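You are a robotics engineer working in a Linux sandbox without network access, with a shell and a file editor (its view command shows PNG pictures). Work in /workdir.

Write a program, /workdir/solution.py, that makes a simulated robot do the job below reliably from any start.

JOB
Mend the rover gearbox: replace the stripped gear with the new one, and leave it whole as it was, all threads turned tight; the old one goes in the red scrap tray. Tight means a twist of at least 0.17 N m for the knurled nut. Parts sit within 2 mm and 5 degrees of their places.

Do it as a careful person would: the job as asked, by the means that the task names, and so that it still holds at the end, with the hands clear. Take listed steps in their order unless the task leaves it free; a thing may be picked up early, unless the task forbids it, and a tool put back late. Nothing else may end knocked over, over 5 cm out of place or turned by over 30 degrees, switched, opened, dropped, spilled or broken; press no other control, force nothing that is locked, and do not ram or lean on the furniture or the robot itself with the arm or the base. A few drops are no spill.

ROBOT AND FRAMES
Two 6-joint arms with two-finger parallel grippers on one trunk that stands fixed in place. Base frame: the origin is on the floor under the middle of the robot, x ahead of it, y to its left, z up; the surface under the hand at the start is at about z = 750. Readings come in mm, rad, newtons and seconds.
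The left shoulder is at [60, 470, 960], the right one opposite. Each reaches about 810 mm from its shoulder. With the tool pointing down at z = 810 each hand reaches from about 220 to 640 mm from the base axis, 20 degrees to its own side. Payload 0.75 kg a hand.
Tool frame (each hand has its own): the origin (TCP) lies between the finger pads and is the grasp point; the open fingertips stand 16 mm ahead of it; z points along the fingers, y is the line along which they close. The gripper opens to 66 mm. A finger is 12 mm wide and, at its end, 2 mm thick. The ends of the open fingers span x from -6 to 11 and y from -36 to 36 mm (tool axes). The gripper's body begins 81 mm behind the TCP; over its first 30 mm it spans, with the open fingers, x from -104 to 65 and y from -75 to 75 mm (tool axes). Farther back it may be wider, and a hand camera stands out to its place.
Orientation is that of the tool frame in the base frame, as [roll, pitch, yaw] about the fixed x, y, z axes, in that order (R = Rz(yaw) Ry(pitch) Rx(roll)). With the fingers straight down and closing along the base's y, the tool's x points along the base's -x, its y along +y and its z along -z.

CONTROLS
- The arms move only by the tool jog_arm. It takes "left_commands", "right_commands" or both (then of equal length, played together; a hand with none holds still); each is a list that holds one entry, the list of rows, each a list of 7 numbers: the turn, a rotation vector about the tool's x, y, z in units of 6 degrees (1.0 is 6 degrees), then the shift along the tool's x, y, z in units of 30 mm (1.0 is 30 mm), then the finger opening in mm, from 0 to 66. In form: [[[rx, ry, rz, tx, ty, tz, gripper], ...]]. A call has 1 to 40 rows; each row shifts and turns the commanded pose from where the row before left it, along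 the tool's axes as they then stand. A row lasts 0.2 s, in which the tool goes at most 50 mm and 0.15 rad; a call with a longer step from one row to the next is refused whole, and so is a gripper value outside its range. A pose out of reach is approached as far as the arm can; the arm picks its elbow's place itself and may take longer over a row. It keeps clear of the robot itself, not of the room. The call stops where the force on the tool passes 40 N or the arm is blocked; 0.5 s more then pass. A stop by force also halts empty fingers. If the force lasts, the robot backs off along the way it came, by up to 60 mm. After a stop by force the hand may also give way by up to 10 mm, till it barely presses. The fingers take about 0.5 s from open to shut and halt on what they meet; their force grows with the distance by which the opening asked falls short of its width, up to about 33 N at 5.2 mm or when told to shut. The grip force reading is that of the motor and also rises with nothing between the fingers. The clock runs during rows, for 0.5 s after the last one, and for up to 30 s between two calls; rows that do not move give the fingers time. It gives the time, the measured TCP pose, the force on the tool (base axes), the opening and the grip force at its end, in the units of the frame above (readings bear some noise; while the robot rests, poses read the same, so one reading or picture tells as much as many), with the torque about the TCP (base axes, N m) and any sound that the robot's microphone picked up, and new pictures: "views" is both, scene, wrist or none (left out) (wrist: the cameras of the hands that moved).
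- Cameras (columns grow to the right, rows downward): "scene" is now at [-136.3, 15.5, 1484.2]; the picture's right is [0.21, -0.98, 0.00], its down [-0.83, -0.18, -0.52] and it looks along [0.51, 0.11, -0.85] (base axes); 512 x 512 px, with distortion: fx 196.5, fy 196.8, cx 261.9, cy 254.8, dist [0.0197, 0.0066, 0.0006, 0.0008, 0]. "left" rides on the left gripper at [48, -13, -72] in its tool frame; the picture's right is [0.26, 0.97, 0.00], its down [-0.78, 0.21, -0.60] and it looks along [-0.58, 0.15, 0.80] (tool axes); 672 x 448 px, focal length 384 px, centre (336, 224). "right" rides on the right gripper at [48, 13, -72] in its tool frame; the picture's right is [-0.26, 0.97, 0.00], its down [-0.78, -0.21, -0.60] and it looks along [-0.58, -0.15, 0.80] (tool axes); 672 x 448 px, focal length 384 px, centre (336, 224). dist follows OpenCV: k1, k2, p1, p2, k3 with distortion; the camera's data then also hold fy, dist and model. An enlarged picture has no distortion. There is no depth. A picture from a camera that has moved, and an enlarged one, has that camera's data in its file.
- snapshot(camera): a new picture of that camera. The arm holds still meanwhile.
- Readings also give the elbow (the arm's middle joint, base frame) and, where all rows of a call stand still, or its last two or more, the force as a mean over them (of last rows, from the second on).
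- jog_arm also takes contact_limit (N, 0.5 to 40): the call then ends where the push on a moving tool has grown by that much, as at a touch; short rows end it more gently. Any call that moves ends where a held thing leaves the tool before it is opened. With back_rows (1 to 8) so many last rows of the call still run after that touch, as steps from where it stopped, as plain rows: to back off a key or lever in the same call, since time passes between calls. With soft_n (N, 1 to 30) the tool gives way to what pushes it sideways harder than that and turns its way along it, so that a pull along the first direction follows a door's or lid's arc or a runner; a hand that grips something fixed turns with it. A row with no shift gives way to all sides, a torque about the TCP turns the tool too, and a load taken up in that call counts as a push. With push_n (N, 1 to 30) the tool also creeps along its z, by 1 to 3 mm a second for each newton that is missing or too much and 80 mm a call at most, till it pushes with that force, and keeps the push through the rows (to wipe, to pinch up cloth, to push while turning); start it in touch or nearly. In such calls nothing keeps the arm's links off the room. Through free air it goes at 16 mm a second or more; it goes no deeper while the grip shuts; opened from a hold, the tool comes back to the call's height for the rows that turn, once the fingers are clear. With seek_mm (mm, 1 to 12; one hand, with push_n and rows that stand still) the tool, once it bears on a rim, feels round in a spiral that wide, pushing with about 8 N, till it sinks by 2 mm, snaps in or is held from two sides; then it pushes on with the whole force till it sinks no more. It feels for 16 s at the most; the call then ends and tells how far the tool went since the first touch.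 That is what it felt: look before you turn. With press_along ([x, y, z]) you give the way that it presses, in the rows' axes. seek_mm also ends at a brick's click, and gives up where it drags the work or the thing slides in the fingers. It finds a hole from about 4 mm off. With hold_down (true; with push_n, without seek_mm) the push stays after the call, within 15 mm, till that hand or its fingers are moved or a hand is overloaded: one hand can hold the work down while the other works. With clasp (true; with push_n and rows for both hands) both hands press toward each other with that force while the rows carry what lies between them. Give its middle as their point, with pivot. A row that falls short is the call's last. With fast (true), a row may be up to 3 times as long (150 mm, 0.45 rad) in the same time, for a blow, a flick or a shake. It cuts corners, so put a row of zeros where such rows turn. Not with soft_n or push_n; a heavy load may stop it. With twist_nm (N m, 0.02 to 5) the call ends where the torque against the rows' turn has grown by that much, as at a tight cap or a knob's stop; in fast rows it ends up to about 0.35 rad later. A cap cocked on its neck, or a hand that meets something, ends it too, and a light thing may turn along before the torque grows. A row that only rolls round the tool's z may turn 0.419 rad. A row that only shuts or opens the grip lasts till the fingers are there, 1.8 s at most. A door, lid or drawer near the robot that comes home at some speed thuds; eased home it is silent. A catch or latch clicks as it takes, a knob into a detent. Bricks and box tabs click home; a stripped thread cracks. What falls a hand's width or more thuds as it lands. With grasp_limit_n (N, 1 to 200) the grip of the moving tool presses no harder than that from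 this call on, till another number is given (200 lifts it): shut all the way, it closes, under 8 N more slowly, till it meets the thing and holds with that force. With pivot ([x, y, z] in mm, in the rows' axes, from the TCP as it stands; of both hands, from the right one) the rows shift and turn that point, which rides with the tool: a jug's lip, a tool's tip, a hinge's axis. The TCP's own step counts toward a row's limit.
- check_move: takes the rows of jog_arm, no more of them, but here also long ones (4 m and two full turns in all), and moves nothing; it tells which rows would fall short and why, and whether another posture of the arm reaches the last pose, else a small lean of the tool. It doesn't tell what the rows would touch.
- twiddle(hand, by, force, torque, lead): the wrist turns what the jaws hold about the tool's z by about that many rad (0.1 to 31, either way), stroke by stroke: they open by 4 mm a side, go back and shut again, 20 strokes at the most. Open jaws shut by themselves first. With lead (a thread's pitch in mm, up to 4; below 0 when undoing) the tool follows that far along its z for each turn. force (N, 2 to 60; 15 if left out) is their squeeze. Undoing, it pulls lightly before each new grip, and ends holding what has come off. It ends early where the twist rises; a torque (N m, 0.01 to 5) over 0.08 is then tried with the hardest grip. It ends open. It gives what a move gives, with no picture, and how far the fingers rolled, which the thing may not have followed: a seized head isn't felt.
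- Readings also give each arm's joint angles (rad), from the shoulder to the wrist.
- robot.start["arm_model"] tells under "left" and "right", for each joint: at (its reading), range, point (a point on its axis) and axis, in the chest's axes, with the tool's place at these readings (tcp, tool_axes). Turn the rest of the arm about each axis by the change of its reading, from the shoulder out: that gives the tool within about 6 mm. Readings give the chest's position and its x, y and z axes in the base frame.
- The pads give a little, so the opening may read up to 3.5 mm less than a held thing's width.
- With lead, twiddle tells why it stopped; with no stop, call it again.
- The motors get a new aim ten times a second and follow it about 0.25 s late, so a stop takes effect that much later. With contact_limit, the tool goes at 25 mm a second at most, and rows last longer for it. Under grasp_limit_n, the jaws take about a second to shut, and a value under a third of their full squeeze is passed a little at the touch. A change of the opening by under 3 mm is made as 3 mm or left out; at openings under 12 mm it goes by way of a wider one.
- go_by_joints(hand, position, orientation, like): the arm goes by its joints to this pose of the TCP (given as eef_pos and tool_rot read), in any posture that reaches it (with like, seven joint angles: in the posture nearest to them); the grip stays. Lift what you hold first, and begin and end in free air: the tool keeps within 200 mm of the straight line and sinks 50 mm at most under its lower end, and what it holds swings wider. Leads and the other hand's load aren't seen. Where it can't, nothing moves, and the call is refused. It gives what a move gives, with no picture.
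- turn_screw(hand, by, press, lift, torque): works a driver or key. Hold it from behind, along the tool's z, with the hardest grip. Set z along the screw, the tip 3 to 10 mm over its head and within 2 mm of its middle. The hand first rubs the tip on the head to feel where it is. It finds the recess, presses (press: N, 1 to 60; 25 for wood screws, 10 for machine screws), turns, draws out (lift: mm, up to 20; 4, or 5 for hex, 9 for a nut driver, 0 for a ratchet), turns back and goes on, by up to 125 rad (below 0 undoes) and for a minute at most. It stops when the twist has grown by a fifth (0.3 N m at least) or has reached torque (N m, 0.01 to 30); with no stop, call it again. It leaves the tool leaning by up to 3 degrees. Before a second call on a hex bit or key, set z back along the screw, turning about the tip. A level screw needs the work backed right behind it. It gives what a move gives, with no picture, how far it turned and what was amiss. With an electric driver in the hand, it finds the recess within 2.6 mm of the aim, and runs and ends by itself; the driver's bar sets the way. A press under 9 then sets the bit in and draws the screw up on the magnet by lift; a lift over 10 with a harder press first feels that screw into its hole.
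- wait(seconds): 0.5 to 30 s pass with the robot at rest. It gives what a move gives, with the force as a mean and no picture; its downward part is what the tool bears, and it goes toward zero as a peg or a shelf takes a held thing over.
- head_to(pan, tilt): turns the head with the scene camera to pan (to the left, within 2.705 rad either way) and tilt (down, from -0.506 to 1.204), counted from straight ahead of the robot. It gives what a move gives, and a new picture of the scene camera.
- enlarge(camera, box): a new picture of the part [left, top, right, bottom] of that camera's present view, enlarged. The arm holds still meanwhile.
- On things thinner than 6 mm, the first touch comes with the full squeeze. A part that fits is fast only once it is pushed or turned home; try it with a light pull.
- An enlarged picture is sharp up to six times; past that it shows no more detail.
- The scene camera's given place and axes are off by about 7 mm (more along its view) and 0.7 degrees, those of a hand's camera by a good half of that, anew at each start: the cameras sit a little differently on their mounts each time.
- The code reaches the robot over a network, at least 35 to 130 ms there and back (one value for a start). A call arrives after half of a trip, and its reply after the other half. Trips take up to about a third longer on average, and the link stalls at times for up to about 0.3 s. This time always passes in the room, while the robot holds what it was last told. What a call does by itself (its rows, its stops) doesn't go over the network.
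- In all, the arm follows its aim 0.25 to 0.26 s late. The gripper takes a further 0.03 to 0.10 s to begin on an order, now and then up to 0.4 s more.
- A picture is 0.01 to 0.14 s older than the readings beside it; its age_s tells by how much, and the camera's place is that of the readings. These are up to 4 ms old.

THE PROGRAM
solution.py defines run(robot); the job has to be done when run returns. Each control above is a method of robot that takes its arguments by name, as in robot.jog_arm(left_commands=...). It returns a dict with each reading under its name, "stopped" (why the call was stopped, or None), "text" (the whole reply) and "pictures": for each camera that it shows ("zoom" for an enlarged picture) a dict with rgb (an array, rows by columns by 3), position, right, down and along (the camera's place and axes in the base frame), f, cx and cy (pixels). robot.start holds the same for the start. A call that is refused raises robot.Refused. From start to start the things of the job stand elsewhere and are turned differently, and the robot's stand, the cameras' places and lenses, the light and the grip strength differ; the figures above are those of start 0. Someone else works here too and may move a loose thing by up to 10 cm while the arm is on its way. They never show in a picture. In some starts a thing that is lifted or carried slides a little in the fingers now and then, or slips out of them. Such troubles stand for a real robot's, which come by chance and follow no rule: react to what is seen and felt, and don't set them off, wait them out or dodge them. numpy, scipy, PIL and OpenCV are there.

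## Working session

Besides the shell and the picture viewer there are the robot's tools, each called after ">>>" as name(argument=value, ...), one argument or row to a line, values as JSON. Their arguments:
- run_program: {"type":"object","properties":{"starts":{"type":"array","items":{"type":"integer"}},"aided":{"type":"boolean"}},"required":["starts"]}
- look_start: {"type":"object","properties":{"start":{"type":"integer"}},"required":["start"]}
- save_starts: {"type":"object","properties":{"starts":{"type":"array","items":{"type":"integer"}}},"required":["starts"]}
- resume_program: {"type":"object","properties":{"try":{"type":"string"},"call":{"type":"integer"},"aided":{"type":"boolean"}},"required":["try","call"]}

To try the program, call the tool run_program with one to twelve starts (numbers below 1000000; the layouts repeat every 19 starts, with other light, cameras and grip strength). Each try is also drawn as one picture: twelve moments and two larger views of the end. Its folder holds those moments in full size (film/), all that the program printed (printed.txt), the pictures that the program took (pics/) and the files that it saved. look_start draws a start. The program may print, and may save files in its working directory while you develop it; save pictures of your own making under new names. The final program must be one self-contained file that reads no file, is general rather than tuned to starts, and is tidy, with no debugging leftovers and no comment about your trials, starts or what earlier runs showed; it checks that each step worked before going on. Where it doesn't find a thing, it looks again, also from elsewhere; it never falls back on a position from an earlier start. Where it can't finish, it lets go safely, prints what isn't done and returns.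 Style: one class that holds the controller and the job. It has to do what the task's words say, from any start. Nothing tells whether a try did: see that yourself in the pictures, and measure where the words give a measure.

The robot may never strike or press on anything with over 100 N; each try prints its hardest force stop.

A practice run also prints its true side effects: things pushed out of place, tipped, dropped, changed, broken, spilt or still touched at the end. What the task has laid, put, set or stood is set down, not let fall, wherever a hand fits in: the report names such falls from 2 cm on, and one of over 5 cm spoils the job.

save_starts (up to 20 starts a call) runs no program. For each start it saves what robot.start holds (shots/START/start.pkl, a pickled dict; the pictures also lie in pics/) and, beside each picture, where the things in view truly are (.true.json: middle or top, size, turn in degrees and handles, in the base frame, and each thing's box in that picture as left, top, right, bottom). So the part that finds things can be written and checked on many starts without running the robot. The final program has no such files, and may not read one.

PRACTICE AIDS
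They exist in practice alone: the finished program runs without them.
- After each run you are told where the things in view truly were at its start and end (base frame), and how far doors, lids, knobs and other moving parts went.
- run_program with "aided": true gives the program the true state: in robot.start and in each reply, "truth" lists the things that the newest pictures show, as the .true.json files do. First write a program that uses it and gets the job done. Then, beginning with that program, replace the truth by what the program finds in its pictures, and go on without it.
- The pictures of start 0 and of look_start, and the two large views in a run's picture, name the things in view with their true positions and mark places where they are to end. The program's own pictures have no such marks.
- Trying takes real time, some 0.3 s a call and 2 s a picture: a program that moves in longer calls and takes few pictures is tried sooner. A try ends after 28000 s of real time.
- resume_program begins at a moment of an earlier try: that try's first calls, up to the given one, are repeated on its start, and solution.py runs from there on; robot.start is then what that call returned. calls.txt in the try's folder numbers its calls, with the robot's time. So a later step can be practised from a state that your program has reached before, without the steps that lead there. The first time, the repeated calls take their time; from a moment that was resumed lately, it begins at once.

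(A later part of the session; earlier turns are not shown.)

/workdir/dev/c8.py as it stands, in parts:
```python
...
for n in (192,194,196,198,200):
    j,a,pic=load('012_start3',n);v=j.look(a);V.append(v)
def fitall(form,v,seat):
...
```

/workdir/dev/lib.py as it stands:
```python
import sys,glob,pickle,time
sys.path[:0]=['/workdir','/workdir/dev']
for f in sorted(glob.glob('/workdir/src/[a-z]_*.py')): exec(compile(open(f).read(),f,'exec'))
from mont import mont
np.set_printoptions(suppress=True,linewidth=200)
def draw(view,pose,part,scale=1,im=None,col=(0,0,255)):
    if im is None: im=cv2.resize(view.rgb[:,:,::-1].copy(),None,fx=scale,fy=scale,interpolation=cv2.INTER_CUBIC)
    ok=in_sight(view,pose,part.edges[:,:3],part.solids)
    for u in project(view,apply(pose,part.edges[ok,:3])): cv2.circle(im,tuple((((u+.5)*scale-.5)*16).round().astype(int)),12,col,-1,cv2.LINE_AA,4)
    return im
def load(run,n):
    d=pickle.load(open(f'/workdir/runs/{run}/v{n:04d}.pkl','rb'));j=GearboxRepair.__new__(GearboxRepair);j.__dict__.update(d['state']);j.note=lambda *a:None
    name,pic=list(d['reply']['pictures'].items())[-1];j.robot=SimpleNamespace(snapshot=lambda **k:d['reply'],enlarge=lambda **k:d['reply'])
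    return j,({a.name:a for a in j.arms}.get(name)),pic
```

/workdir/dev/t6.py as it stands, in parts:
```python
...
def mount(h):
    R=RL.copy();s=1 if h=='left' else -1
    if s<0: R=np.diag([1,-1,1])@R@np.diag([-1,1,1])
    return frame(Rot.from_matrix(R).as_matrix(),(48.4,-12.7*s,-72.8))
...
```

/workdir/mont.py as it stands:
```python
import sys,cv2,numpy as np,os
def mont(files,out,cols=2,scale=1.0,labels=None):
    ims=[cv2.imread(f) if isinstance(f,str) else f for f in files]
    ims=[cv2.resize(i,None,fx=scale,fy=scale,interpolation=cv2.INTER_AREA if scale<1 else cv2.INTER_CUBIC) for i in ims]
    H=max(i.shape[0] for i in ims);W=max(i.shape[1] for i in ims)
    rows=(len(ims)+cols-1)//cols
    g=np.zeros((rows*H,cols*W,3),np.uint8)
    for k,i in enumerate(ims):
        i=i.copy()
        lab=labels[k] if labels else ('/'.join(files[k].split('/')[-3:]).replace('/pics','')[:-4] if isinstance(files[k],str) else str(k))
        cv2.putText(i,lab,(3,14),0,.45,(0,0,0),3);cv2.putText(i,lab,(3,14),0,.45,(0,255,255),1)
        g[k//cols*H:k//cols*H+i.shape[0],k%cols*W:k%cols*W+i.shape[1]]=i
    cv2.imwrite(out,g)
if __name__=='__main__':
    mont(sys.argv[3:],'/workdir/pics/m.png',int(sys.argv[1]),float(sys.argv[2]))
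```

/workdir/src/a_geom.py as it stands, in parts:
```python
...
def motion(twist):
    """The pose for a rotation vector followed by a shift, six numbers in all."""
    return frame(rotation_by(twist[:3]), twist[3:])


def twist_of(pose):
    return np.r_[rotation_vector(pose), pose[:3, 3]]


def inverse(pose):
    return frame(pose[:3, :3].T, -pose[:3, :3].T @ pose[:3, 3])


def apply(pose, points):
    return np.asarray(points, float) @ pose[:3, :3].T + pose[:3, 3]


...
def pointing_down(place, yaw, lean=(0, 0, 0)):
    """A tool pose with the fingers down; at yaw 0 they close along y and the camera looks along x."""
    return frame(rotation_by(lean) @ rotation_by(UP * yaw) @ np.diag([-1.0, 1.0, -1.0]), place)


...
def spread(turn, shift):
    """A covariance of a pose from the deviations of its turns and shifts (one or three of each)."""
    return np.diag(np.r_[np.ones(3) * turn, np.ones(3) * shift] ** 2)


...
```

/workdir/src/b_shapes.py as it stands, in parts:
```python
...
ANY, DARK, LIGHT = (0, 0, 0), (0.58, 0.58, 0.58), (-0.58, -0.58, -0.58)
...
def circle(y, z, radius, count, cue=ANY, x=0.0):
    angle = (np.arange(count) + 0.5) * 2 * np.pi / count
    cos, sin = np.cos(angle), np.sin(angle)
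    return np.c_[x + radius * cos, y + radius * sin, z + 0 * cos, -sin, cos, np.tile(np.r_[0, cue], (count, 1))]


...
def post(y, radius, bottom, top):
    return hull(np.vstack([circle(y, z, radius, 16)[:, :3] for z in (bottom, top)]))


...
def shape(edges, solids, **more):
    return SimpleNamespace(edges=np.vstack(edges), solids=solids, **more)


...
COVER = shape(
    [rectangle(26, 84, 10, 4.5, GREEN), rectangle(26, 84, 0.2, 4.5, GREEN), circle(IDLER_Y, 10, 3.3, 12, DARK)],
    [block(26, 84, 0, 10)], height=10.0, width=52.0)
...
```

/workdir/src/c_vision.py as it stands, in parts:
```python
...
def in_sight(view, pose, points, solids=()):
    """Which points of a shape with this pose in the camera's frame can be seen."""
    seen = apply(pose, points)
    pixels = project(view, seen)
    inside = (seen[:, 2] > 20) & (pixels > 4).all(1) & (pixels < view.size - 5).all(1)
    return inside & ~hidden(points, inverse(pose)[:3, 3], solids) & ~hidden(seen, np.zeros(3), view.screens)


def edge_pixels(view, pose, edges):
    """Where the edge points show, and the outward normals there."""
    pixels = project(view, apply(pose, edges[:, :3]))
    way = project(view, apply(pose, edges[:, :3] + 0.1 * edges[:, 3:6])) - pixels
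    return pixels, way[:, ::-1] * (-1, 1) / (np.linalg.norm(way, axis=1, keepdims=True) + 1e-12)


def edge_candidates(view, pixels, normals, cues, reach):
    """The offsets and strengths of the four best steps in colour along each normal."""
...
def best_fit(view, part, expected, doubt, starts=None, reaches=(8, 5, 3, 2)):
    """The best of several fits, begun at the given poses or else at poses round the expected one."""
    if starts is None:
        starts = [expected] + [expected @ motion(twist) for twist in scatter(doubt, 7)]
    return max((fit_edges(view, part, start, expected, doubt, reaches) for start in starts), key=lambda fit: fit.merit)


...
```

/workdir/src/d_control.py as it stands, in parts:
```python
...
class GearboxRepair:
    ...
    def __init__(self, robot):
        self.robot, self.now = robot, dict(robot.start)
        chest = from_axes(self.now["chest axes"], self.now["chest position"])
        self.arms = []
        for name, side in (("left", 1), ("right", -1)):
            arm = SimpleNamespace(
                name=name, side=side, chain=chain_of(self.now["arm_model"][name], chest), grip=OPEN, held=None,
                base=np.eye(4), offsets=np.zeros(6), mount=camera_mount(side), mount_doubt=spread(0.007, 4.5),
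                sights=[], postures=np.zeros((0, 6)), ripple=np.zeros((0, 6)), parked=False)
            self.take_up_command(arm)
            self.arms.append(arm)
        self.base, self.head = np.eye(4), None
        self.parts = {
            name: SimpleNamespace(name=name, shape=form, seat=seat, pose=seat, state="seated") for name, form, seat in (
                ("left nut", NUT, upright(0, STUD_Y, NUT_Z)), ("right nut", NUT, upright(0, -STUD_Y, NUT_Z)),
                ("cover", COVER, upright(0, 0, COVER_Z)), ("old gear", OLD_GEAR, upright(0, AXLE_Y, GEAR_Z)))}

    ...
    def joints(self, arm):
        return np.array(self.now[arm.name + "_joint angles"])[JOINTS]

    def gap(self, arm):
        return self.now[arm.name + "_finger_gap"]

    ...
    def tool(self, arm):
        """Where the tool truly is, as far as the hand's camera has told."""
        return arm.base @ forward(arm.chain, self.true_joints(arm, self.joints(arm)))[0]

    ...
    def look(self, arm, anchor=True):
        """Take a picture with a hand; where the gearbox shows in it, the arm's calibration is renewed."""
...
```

View /workdir/pics/m.png

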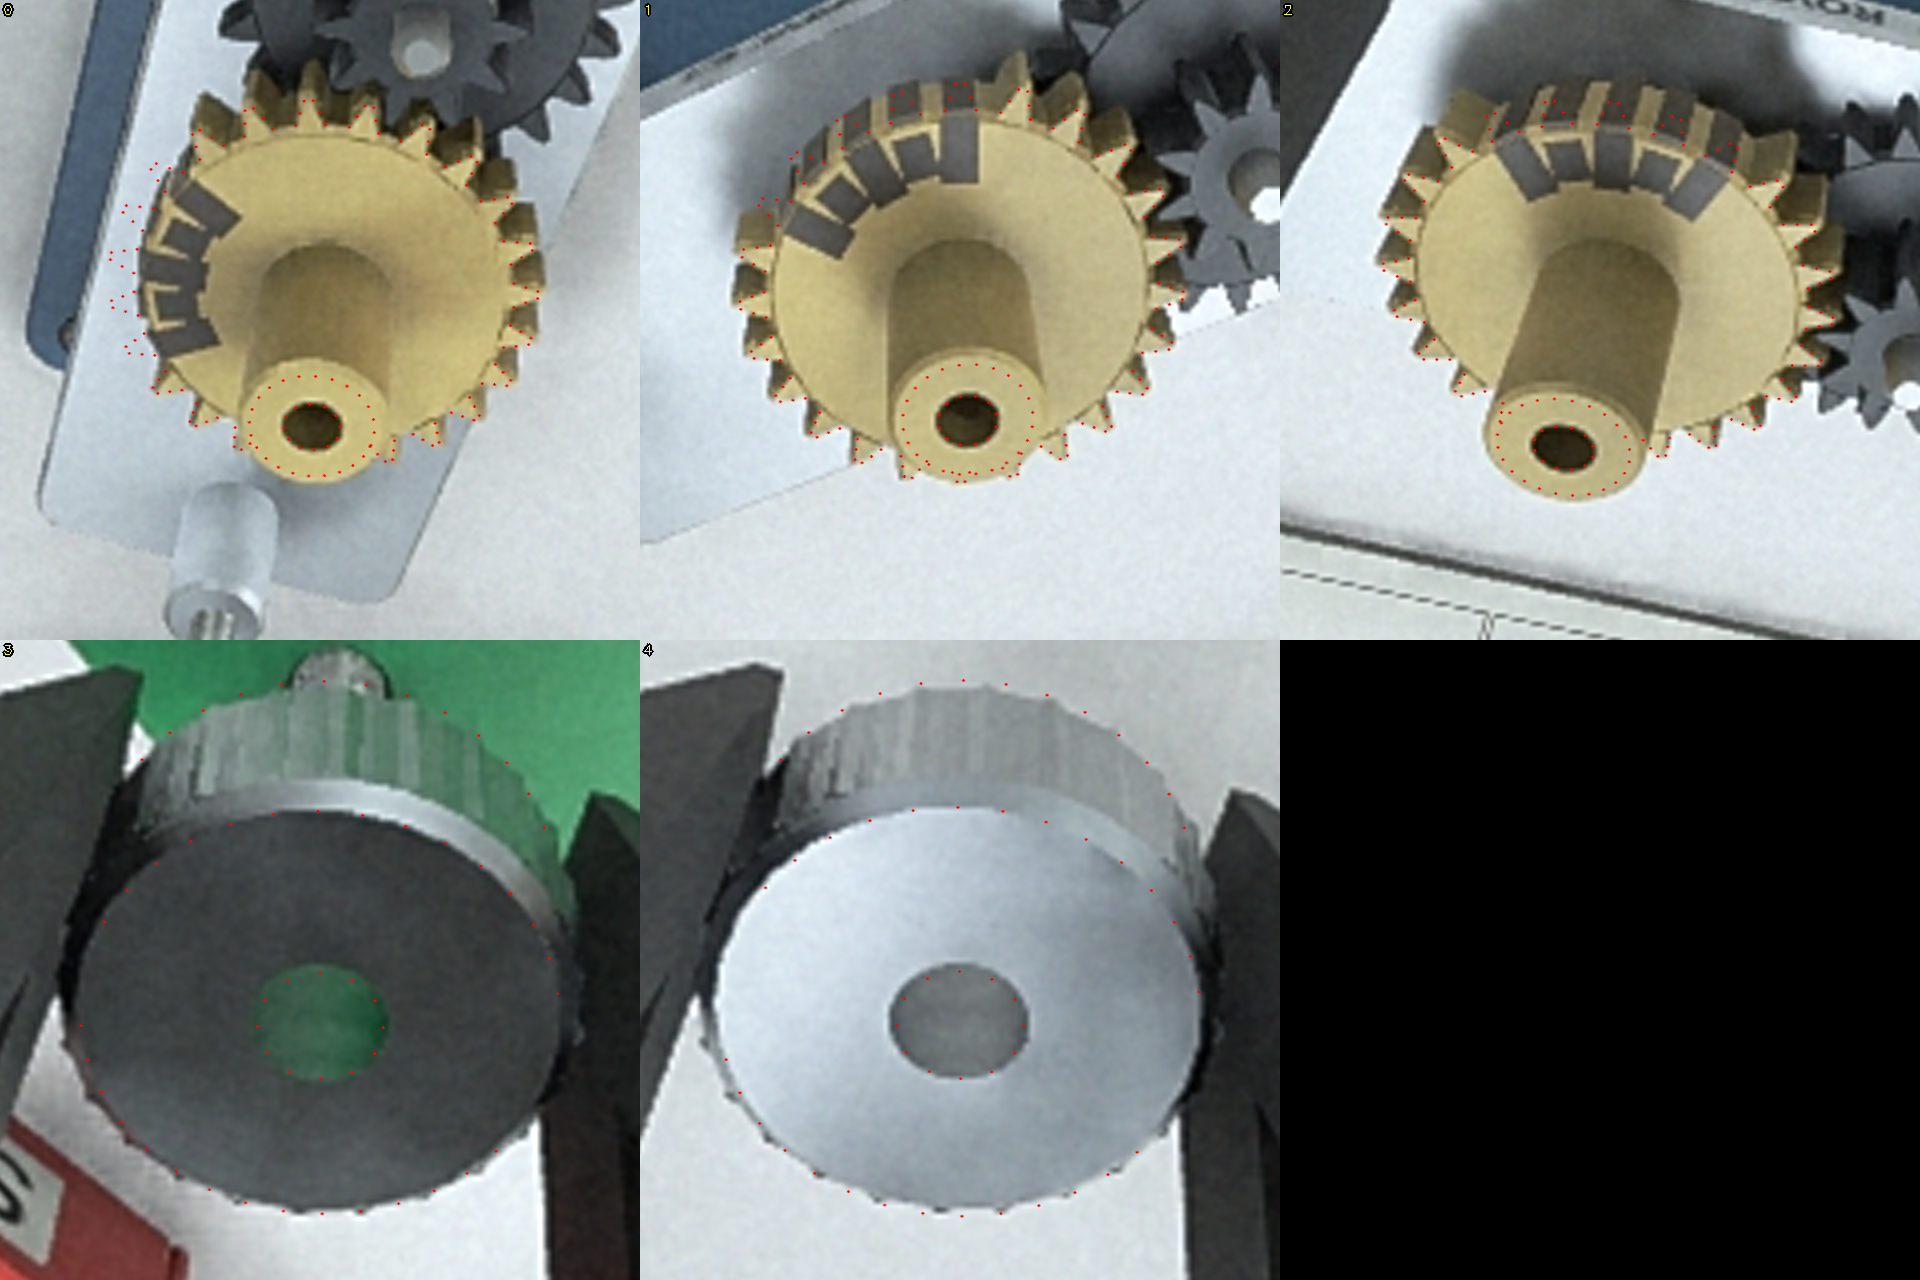

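```bash
cd /workdir && cat > dev/c9.py <<'E'
from lib import *
def circ(v,P,y,z,r,cue,sol,reach=3):
    e=circle(y,z,r,48,cue);pose=inverse(v.camera)@P
    ok=in_sight(v,pose,e[:,:3],sol)
    if ok.sum()<30:return None
    e=e[ok];px,nr=edge_pixels(v,pose,e);o,s=edge_candidates(v,px,nr,e[:,6:],reach)
    u=px+nr*o[:,:1];rays=np.c_[(u-v.centre)/v.f,np.ones(len(u))]@inverse(pose)[:3,:3].T;eye=inverse(pose)[:3,3]
    p=(eye+rays*((z-eye[2])/rays[:,2:]))[:,:2];w=(s[:,0]>5)*1.
    if w.sum()<20:return None
    for _ in range(5):
        A=np.c_[2*p,np.ones(len(p))];c=np.linalg.lstsq(A*w[:,None],(p**2).sum(1)*w,rcond=None)[0];R=np.sqrt(c[2]+c[0]**2+c[1]**2)
        d=np.hypot(*(p-c[:2]).T)-R;w=(s[:,0]>5)/(1+(d/.15)**2)
    return [round(x,2) for x in (c[0],c[1]-y,R,np.median(abs(d)))]
for run in ('012_start3','012_start17','012_start2','012_start7'):
    for f in sorted(glob.glob(f'/workdir/runs/{run}/v0*.pkl')):
        n=int(f[-8:-4]);j,a,pic=load(run,n)
        if a is None or len(a.sights)<2 or j.parts['cover'].state!='seated' or a.held: continue
        if j.parts['left nut'].state=='loose' or j.parts['right nut'].state=='loose': continue
        v=j.look(a)
        if not v.anchored: continue
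        for nm in ('left nut','right nut'):
            p=j.parts[nm]
            if p.state=='seated':
                r=circ(v,p.seat,0,14,11.2,ANY,[]),circ(v,p.seat,0,14,3.2,ANY,[])
                if r[0]:print(run,n,nm,r)
        print(run,n,'  hub',circ(v,np.eye(4),-20,112,3,DARK,[]),'idler',circ(v,np.eye(4),15,99.2,3.3,DARK,[]))
for n in (180,182):
    j,a,pic=load('012_start3',n);v=j.look(a,False);e=inverse(a.mount)@a.held.in_hand
    f=best_fit(v,COVER,e,spread(.02,1));P=v.camera@f.pose
    print(n,f.share,twist_of(inverse(e)@f.pose).round(3),[circ(v,P,y,10,r,DARK,[],5) for y,r in ((15,3.3),(-20,8.5),(-72,3.3))])
E
cd dev && python3 c9.py
```

```text
012_start3 11 left nut ([np.float64(-0.17), np.float64(-0.04), np.float64(11.56), np.float64(0.02)], [np.float64(-0.27), np.float64(-0.01), np.float64(3.19), np.float64(0.02)])
012_start3 11   hub None idler None
012_start3 15 left nut ([np.float64(0.12), np.float64(-0.37), np.float64(11.58), np.float64(0.04)], [np.float64(0.05), np.float64(-0.34), np.float64(3.26), np.float64(0.01)])
012_start3 15   hub None idler None
012_start3 83 right nut ([np.float64(0.2), np.float64(-0.19), np.float64(11.5), np.float64(0.06)], [np.float64(0.11), np.float64(-0.21), np.float64(3.23), np.float64(0.02)])
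012_start3 83   hub None idler None
012_start3 99 right nut ([np.float64(-0.18), np.float64(-0.47), np.float64(11.39), np.float64(0.05)], [np.float64(-0.19), np.float64(-0.48), np.float64(3.3), np.float64(0.03)])
012_start3 99   hub [np.float64(-0.0), np.float64(0.03), np.float64(3.19), np.float64(0.02)] idler None
012_start3 160   hub [np.float64(0.23), np.float64(-0.25), np.float64(3.11), np.float64(0.02)] idler [np.float64(0.21), np.float64(-0.6), np.float64(3.46), np.float64(0.04)]
012_start3 167   hub [np.float64(0.14), np.float64(-0.67), np.float64(3.18), np.float64(0.01)] idler [np.float64(0.13), np.float64(-0.76), np.float64(3.47), np.float64(0.12)]
012_start3 177   hub [np.float64(-0.07), np.float64(-0.87), np.float64(3.17), np.float64(0.01)] idler [np.float64(-0.03), np.float64(-0.77), np.float64(3.48), np.float64(0.08)]
012_start17 27 left nut ([np.float64(0.31), np.float64(0.09), np.float64(11.56), np.float64(0.03)], [np.float64(0.34), np.float64(0.19), np.float64(3.17), np.float64(0.02)])
012_start17 27   hub None idler None
012_start17 85 right nut ([np.float64(-0.16), np.float64(0.15), np.float64(11.56), np.float64(0.03)], [np.float64(-0.16), np.float64(0.13), np.float64(3.23), np.float64(0.02)])
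012_start17 85   hub None idler None
012_start17 88 right nut ([np.float64(0.51), np.float64(-0.13), np.float64(11.52), np.float64(0.02)], [np.float64(0.5), np.float64(-0.16), np.float64(3.25), np.float64(0.01)])
012_start17 88   hub None idler None
012_start17 153   hub None idler None
012_start17 155   hub [np.float64(0.22), np.float64(1.03), np.float64(3.03), np.float64(0.03)] idler [np.float64(-0.18), np.float64(0.01), np.float64(3.19), np.float64(0.03)]
012_start17 159   hub [np.float64(-0.02), np.float64(0.05), np.float64(2.98), np.float64(0.02)] idler [np.float64(0.01), np.float64(-0.15), np.float64(3.38), np.float64(0.04)]
012_start17 175   hub [np.float64(0.16), np.float64(0.42), np.float64(3.06), np.float64(0.02)] idler [np.float64(0.15), np.float64(0.14), np.float64(3.44), np.float64(0.02)]
012_start17 192   hub [np.float64(0.01), np.float64(0.12), np.float64(3.05), np.float64(0.04)] idler [np.float64(-0.42), np.float64(-0.11), np.float64(3.47), np.float64(0.03)]
012_start2 27 left nut ([np.float64(0.3), np.float64(0.12), np.float64(11.57), np.float64(0.02)], [np.float64(0.23), np.float64(0.18), np.float64(3.26), np.float64(0.02)])
012_start2 27   hub None idler None
012_start7 11 left nut ([np.float64(-0.04), np.float64(0.12), np.float64(11.57), np.float64(0.02)], [np.float64(-0.11), np.float64(0.12), np.float64(3.23), np.float64(0.02)])
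012_start7 11   hub None idler None
012_start7 27 left nut ([np.float64(0.34), np.float64(0.1), np.float64(11.57), np.float64(0.03)], [np.float64(0.28), np.float64(0.11), np.float64(3.28), np.float64(0.01)])
012_start7 27   hub None idler None
180 0.7153905020945585 [ 0.004 -0.007 -0.    -0.061 -0.697  0.401] [[np.float64(0.06), np.float64(-0.14), np.float64(3.45), np.float64(0.02)], [np.float64(-0.03), np.float64(0.42), np.float64(8.4), np.float64(0.02)], [np.float64(-0.1), np.float64(0.12), np.float64(3.3), np.float64(0.03)]]
182 0.7050163661959487 [ 0.005 -0.001  0.001 -0.116 -0.908  0.372] [[np.float64(0.05), np.float64(0.13), np.float64(3.45), np.float64(0.02)], [np.float64(-0.0), np.float64(0.54), np.float64(8.39), np.float64(0.06)], [np.float64(-0.03), np.float64(-0.06), np.float64(3.29), np.float64(0.04)]]
```

```bash
cd /workdir && cat > dev/c10.py <<'E'
from lib import *
form=shape([circle(0,14,11.55,36),circle(0,14,3.28,14)],[post(0,12.3,0,13.3)])
for run in ('012_start3','012_start17','012_start2','012_start7'):
    for f in sorted(glob.glob(f'/workdir/runs/{run}/v0*.pkl')):
        n=int(f[-8:-4]);j,a,pic=load(run,n)
        if a is None or len(a.sights)<2 or j.gap(a)>26 or j.gap(a)<20: continue
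        def note(arm,view,fit,camera,doubt):
            d = twist_of(inverse(fit.pose) @ inverse(camera)); t = j.tool(arm)[:3, 3]
            global S;S=(round(fit.support),round(fit.share,2),np.degrees(d[:3]).round(2),(apply(motion(d), t) - t).round(1))
        j.note=note;m=a.mount.copy();t=j.tool(a)
        v=j.look(a)
        e=inverse(m)@inverse(pointing_down((0,0,16),0))
        ft=best_fit(v,form,e,spread((.02,.03,.01),(2,.7,3)));P=m@ft.pose
        print(run,n,a.name,'roll',j.joints(a)[5].round(2),'tool',t[:3,3].round(1),'nut in hand',apply(P,(0,0,7)).round(2),np.degrees(P[:2,2]).round(1),round(ft.share,2),'sight',*S,'mount',m[:3,3].round(1),a.seen_mount[:3,3].round(1))
E
cd dev && python3 c10.py
```

```text
012_start3 49 left roll 2.83 tool [ -0.4  72.  123.5] nut in hand [-0.21  0.15 10.88] [-0.4 -0.2] 0.65 sight 27 0.48 [-0.05  0.05 -0.07] [0.2 0.6 0.1] mount [ 49.8 -10.8 -72.5] [ 50.  -11.  -72.3]
012_start3 55 left roll 2.83 tool [ -0.5  72.6 130.8] nut in hand [-0.88 -0.25  9.43] [-0.  -0.1] 0.12 sight 31 0.53 [-0.07  0.1  -0.14] [0.4 0.3 0.2] mount [ 49.8 -10.8 -72.5] [ 50.  -11.  -72.3]
012_start3 61 left roll 2.83 tool [ -0.2  72.4 130.9] nut in hand [ 3.4  -0.02 12.06] [ 0.4 -0.2] 0.19 sight 26 0.47 [-0.    0.06 -0.33] [-0.5  0.7 -0.5] mount [ 49.8 -10.8 -72.5] [ 50.  -11.  -72.3]
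012_start3 67 left roll 2.05 tool [ -6.2  61.6 130.8] nut in hand [ 0.7  -0.01 10.74] [-0.1  0. ] 0.13 sight 16 0.68 [ 0.12  0.06 -0.02] [-0.4  0.4 -0.2] mount [ 49.8 -10.8 -72.5] [ 50.  -11.  -72.3]
012_start3 138 left roll 2.85 tool [  0.1 -71.6 124.2] nut in hand [-0.19  0.06  9.62] [-0.2 -0.2] 0.77 sight 77 0.73 [-0.15  0.14 -0.59] [-0.  -0.2 -0.3] mount [ 49.8 -10.8 -72.5] [ 50.  -11.  -72.3]
012_start3 144 left roll 2.84 tool [  0.3 -72.4 124.2] nut in hand [-0.61 -0.02  9.99] [-0.3 -0.1] 0.78 sight 79 0.76 [-0.01  0.12 -0.41] [-0.2  0.1 -0. ] mount [ 49.8 -10.8 -72.5] [ 50.  -11.  -72.3]
012_start3 149 left roll 0.02 tool [ -1.2 -70.8 145. ] nut in hand [-0.64 -0.03  9.93] [-0.4 -0.2] 0.58 sight 47 0.55 [-0.03  0.05  0.22] [-0.3 -0.4 -1.6] mount [ 49.8 -10.8 -72.5] [ 50.  -11.  -72.3]
012_start3 151 left roll 0.01 tool [ 12.3 322.8  47.9] nut in hand [-0.55  0.01  9.86] [-0.3 -0.4] 0.71 sight 0 0.0 [0. 0. 0.] [0. 0. 0.] mount [ 49.8 -10.8 -72.5] [ 50.  -11.  -72.3]
012_start17 58 left roll 2.83 tool [  0.4  72.5 125.1] nut in hand [ 0.51  0.09 12.78] [-0.4  0. ] 0.79 sight 27 0.67 [ 0.07  0.   -0.07] [-0.1  0.  -0.3] mount [ 43.8 -12.8 -71. ] [ 43.9 -12.9 -70.9]
012_start17 64 left roll 2.01 tool [-11.2  63.1 129.6] nut in hand [ 0.6  -0.61 12.81] [ 0.1 -0.3] 0.15 sight 22 0.47 [ 0.02 -0.34 -0.16] [0.4 0.1 0. ] mount [ 43.8 -12.8 -71. ] [ 43.9 -12.9 -70.9]
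012_start17 136 right roll -2.84 tool [  0.3 -73.3 124.8] nut in hand [ 1.63 -0.08 12.75] [-0.1  0.1] 0.75 sight 58 0.52 [ 0.07 -0.43  0.04] [-0.1 -0.3  2.1] mount [ 52.2   9.9 -77.9] [ 52.6   9.8 -77.6]
012_start17 142 right roll -2.84 tool [  1.2 -71.5 131.8] nut in hand [1.33 0.25 8.95] [0.6 0.2] 0.08 sight 70 0.6 [ 0.05 -0.39  0.08] [-0.2 -0.2  2.3] mount [ 52.2   9.9 -77.9] [ 52.6   9.8 -77.6]
012_start2 75 left roll 2.84 tool [  0.7  71.4 127.6] nut in hand [ 0.27  0.04 14.42] [-0.9 -0.3] 0.6 sight 30 0.52 [ 0.25 -0.18 -0.01] [-0.6  0.5 -0.8] mount [ 48.1 -12.6 -73.8] [ 48.1 -12.8 -73.7]
012_start2 81 left roll 2.84 tool [ -1.5  67.1 127.7] nut in hand [ 1.44 -0.31 11.34] [ 0.3 -0.2] 0.13 sight 34 0.57 [ 0.28 -0.27  0.1 ] [-0.4  0.3 -0.2] mount [ 48.1 -12.6 -73.8] [ 48.1 -12.8 -73.7]
012_start7 53 left roll 2.85 tool [  2.1  71.3 127.9] nut in hand [-0.97 -0.31 12.79] [-0.1  0.1] 0.64 sight 33 0.56 [ 0.08  0.15 -0.  ] [-1.1 -0.5 -0.8] mount [ 48.9 -12.4 -73. ] [ 48.9 -12.6 -73. ]
012_start7 59 left roll 2.85 tool [  3.6  71.4 135.1] nut in hand [ 1.26 -0.53 11.67] [ 0.3 -0.3] 0.14 sight 40 0.66 [ 0.03  0.07 -0.02] [-1.  -0.6 -0.1] mount [ 48.9 -12.4 -73. ] [ 48.9 -12.6 -73. ]
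```

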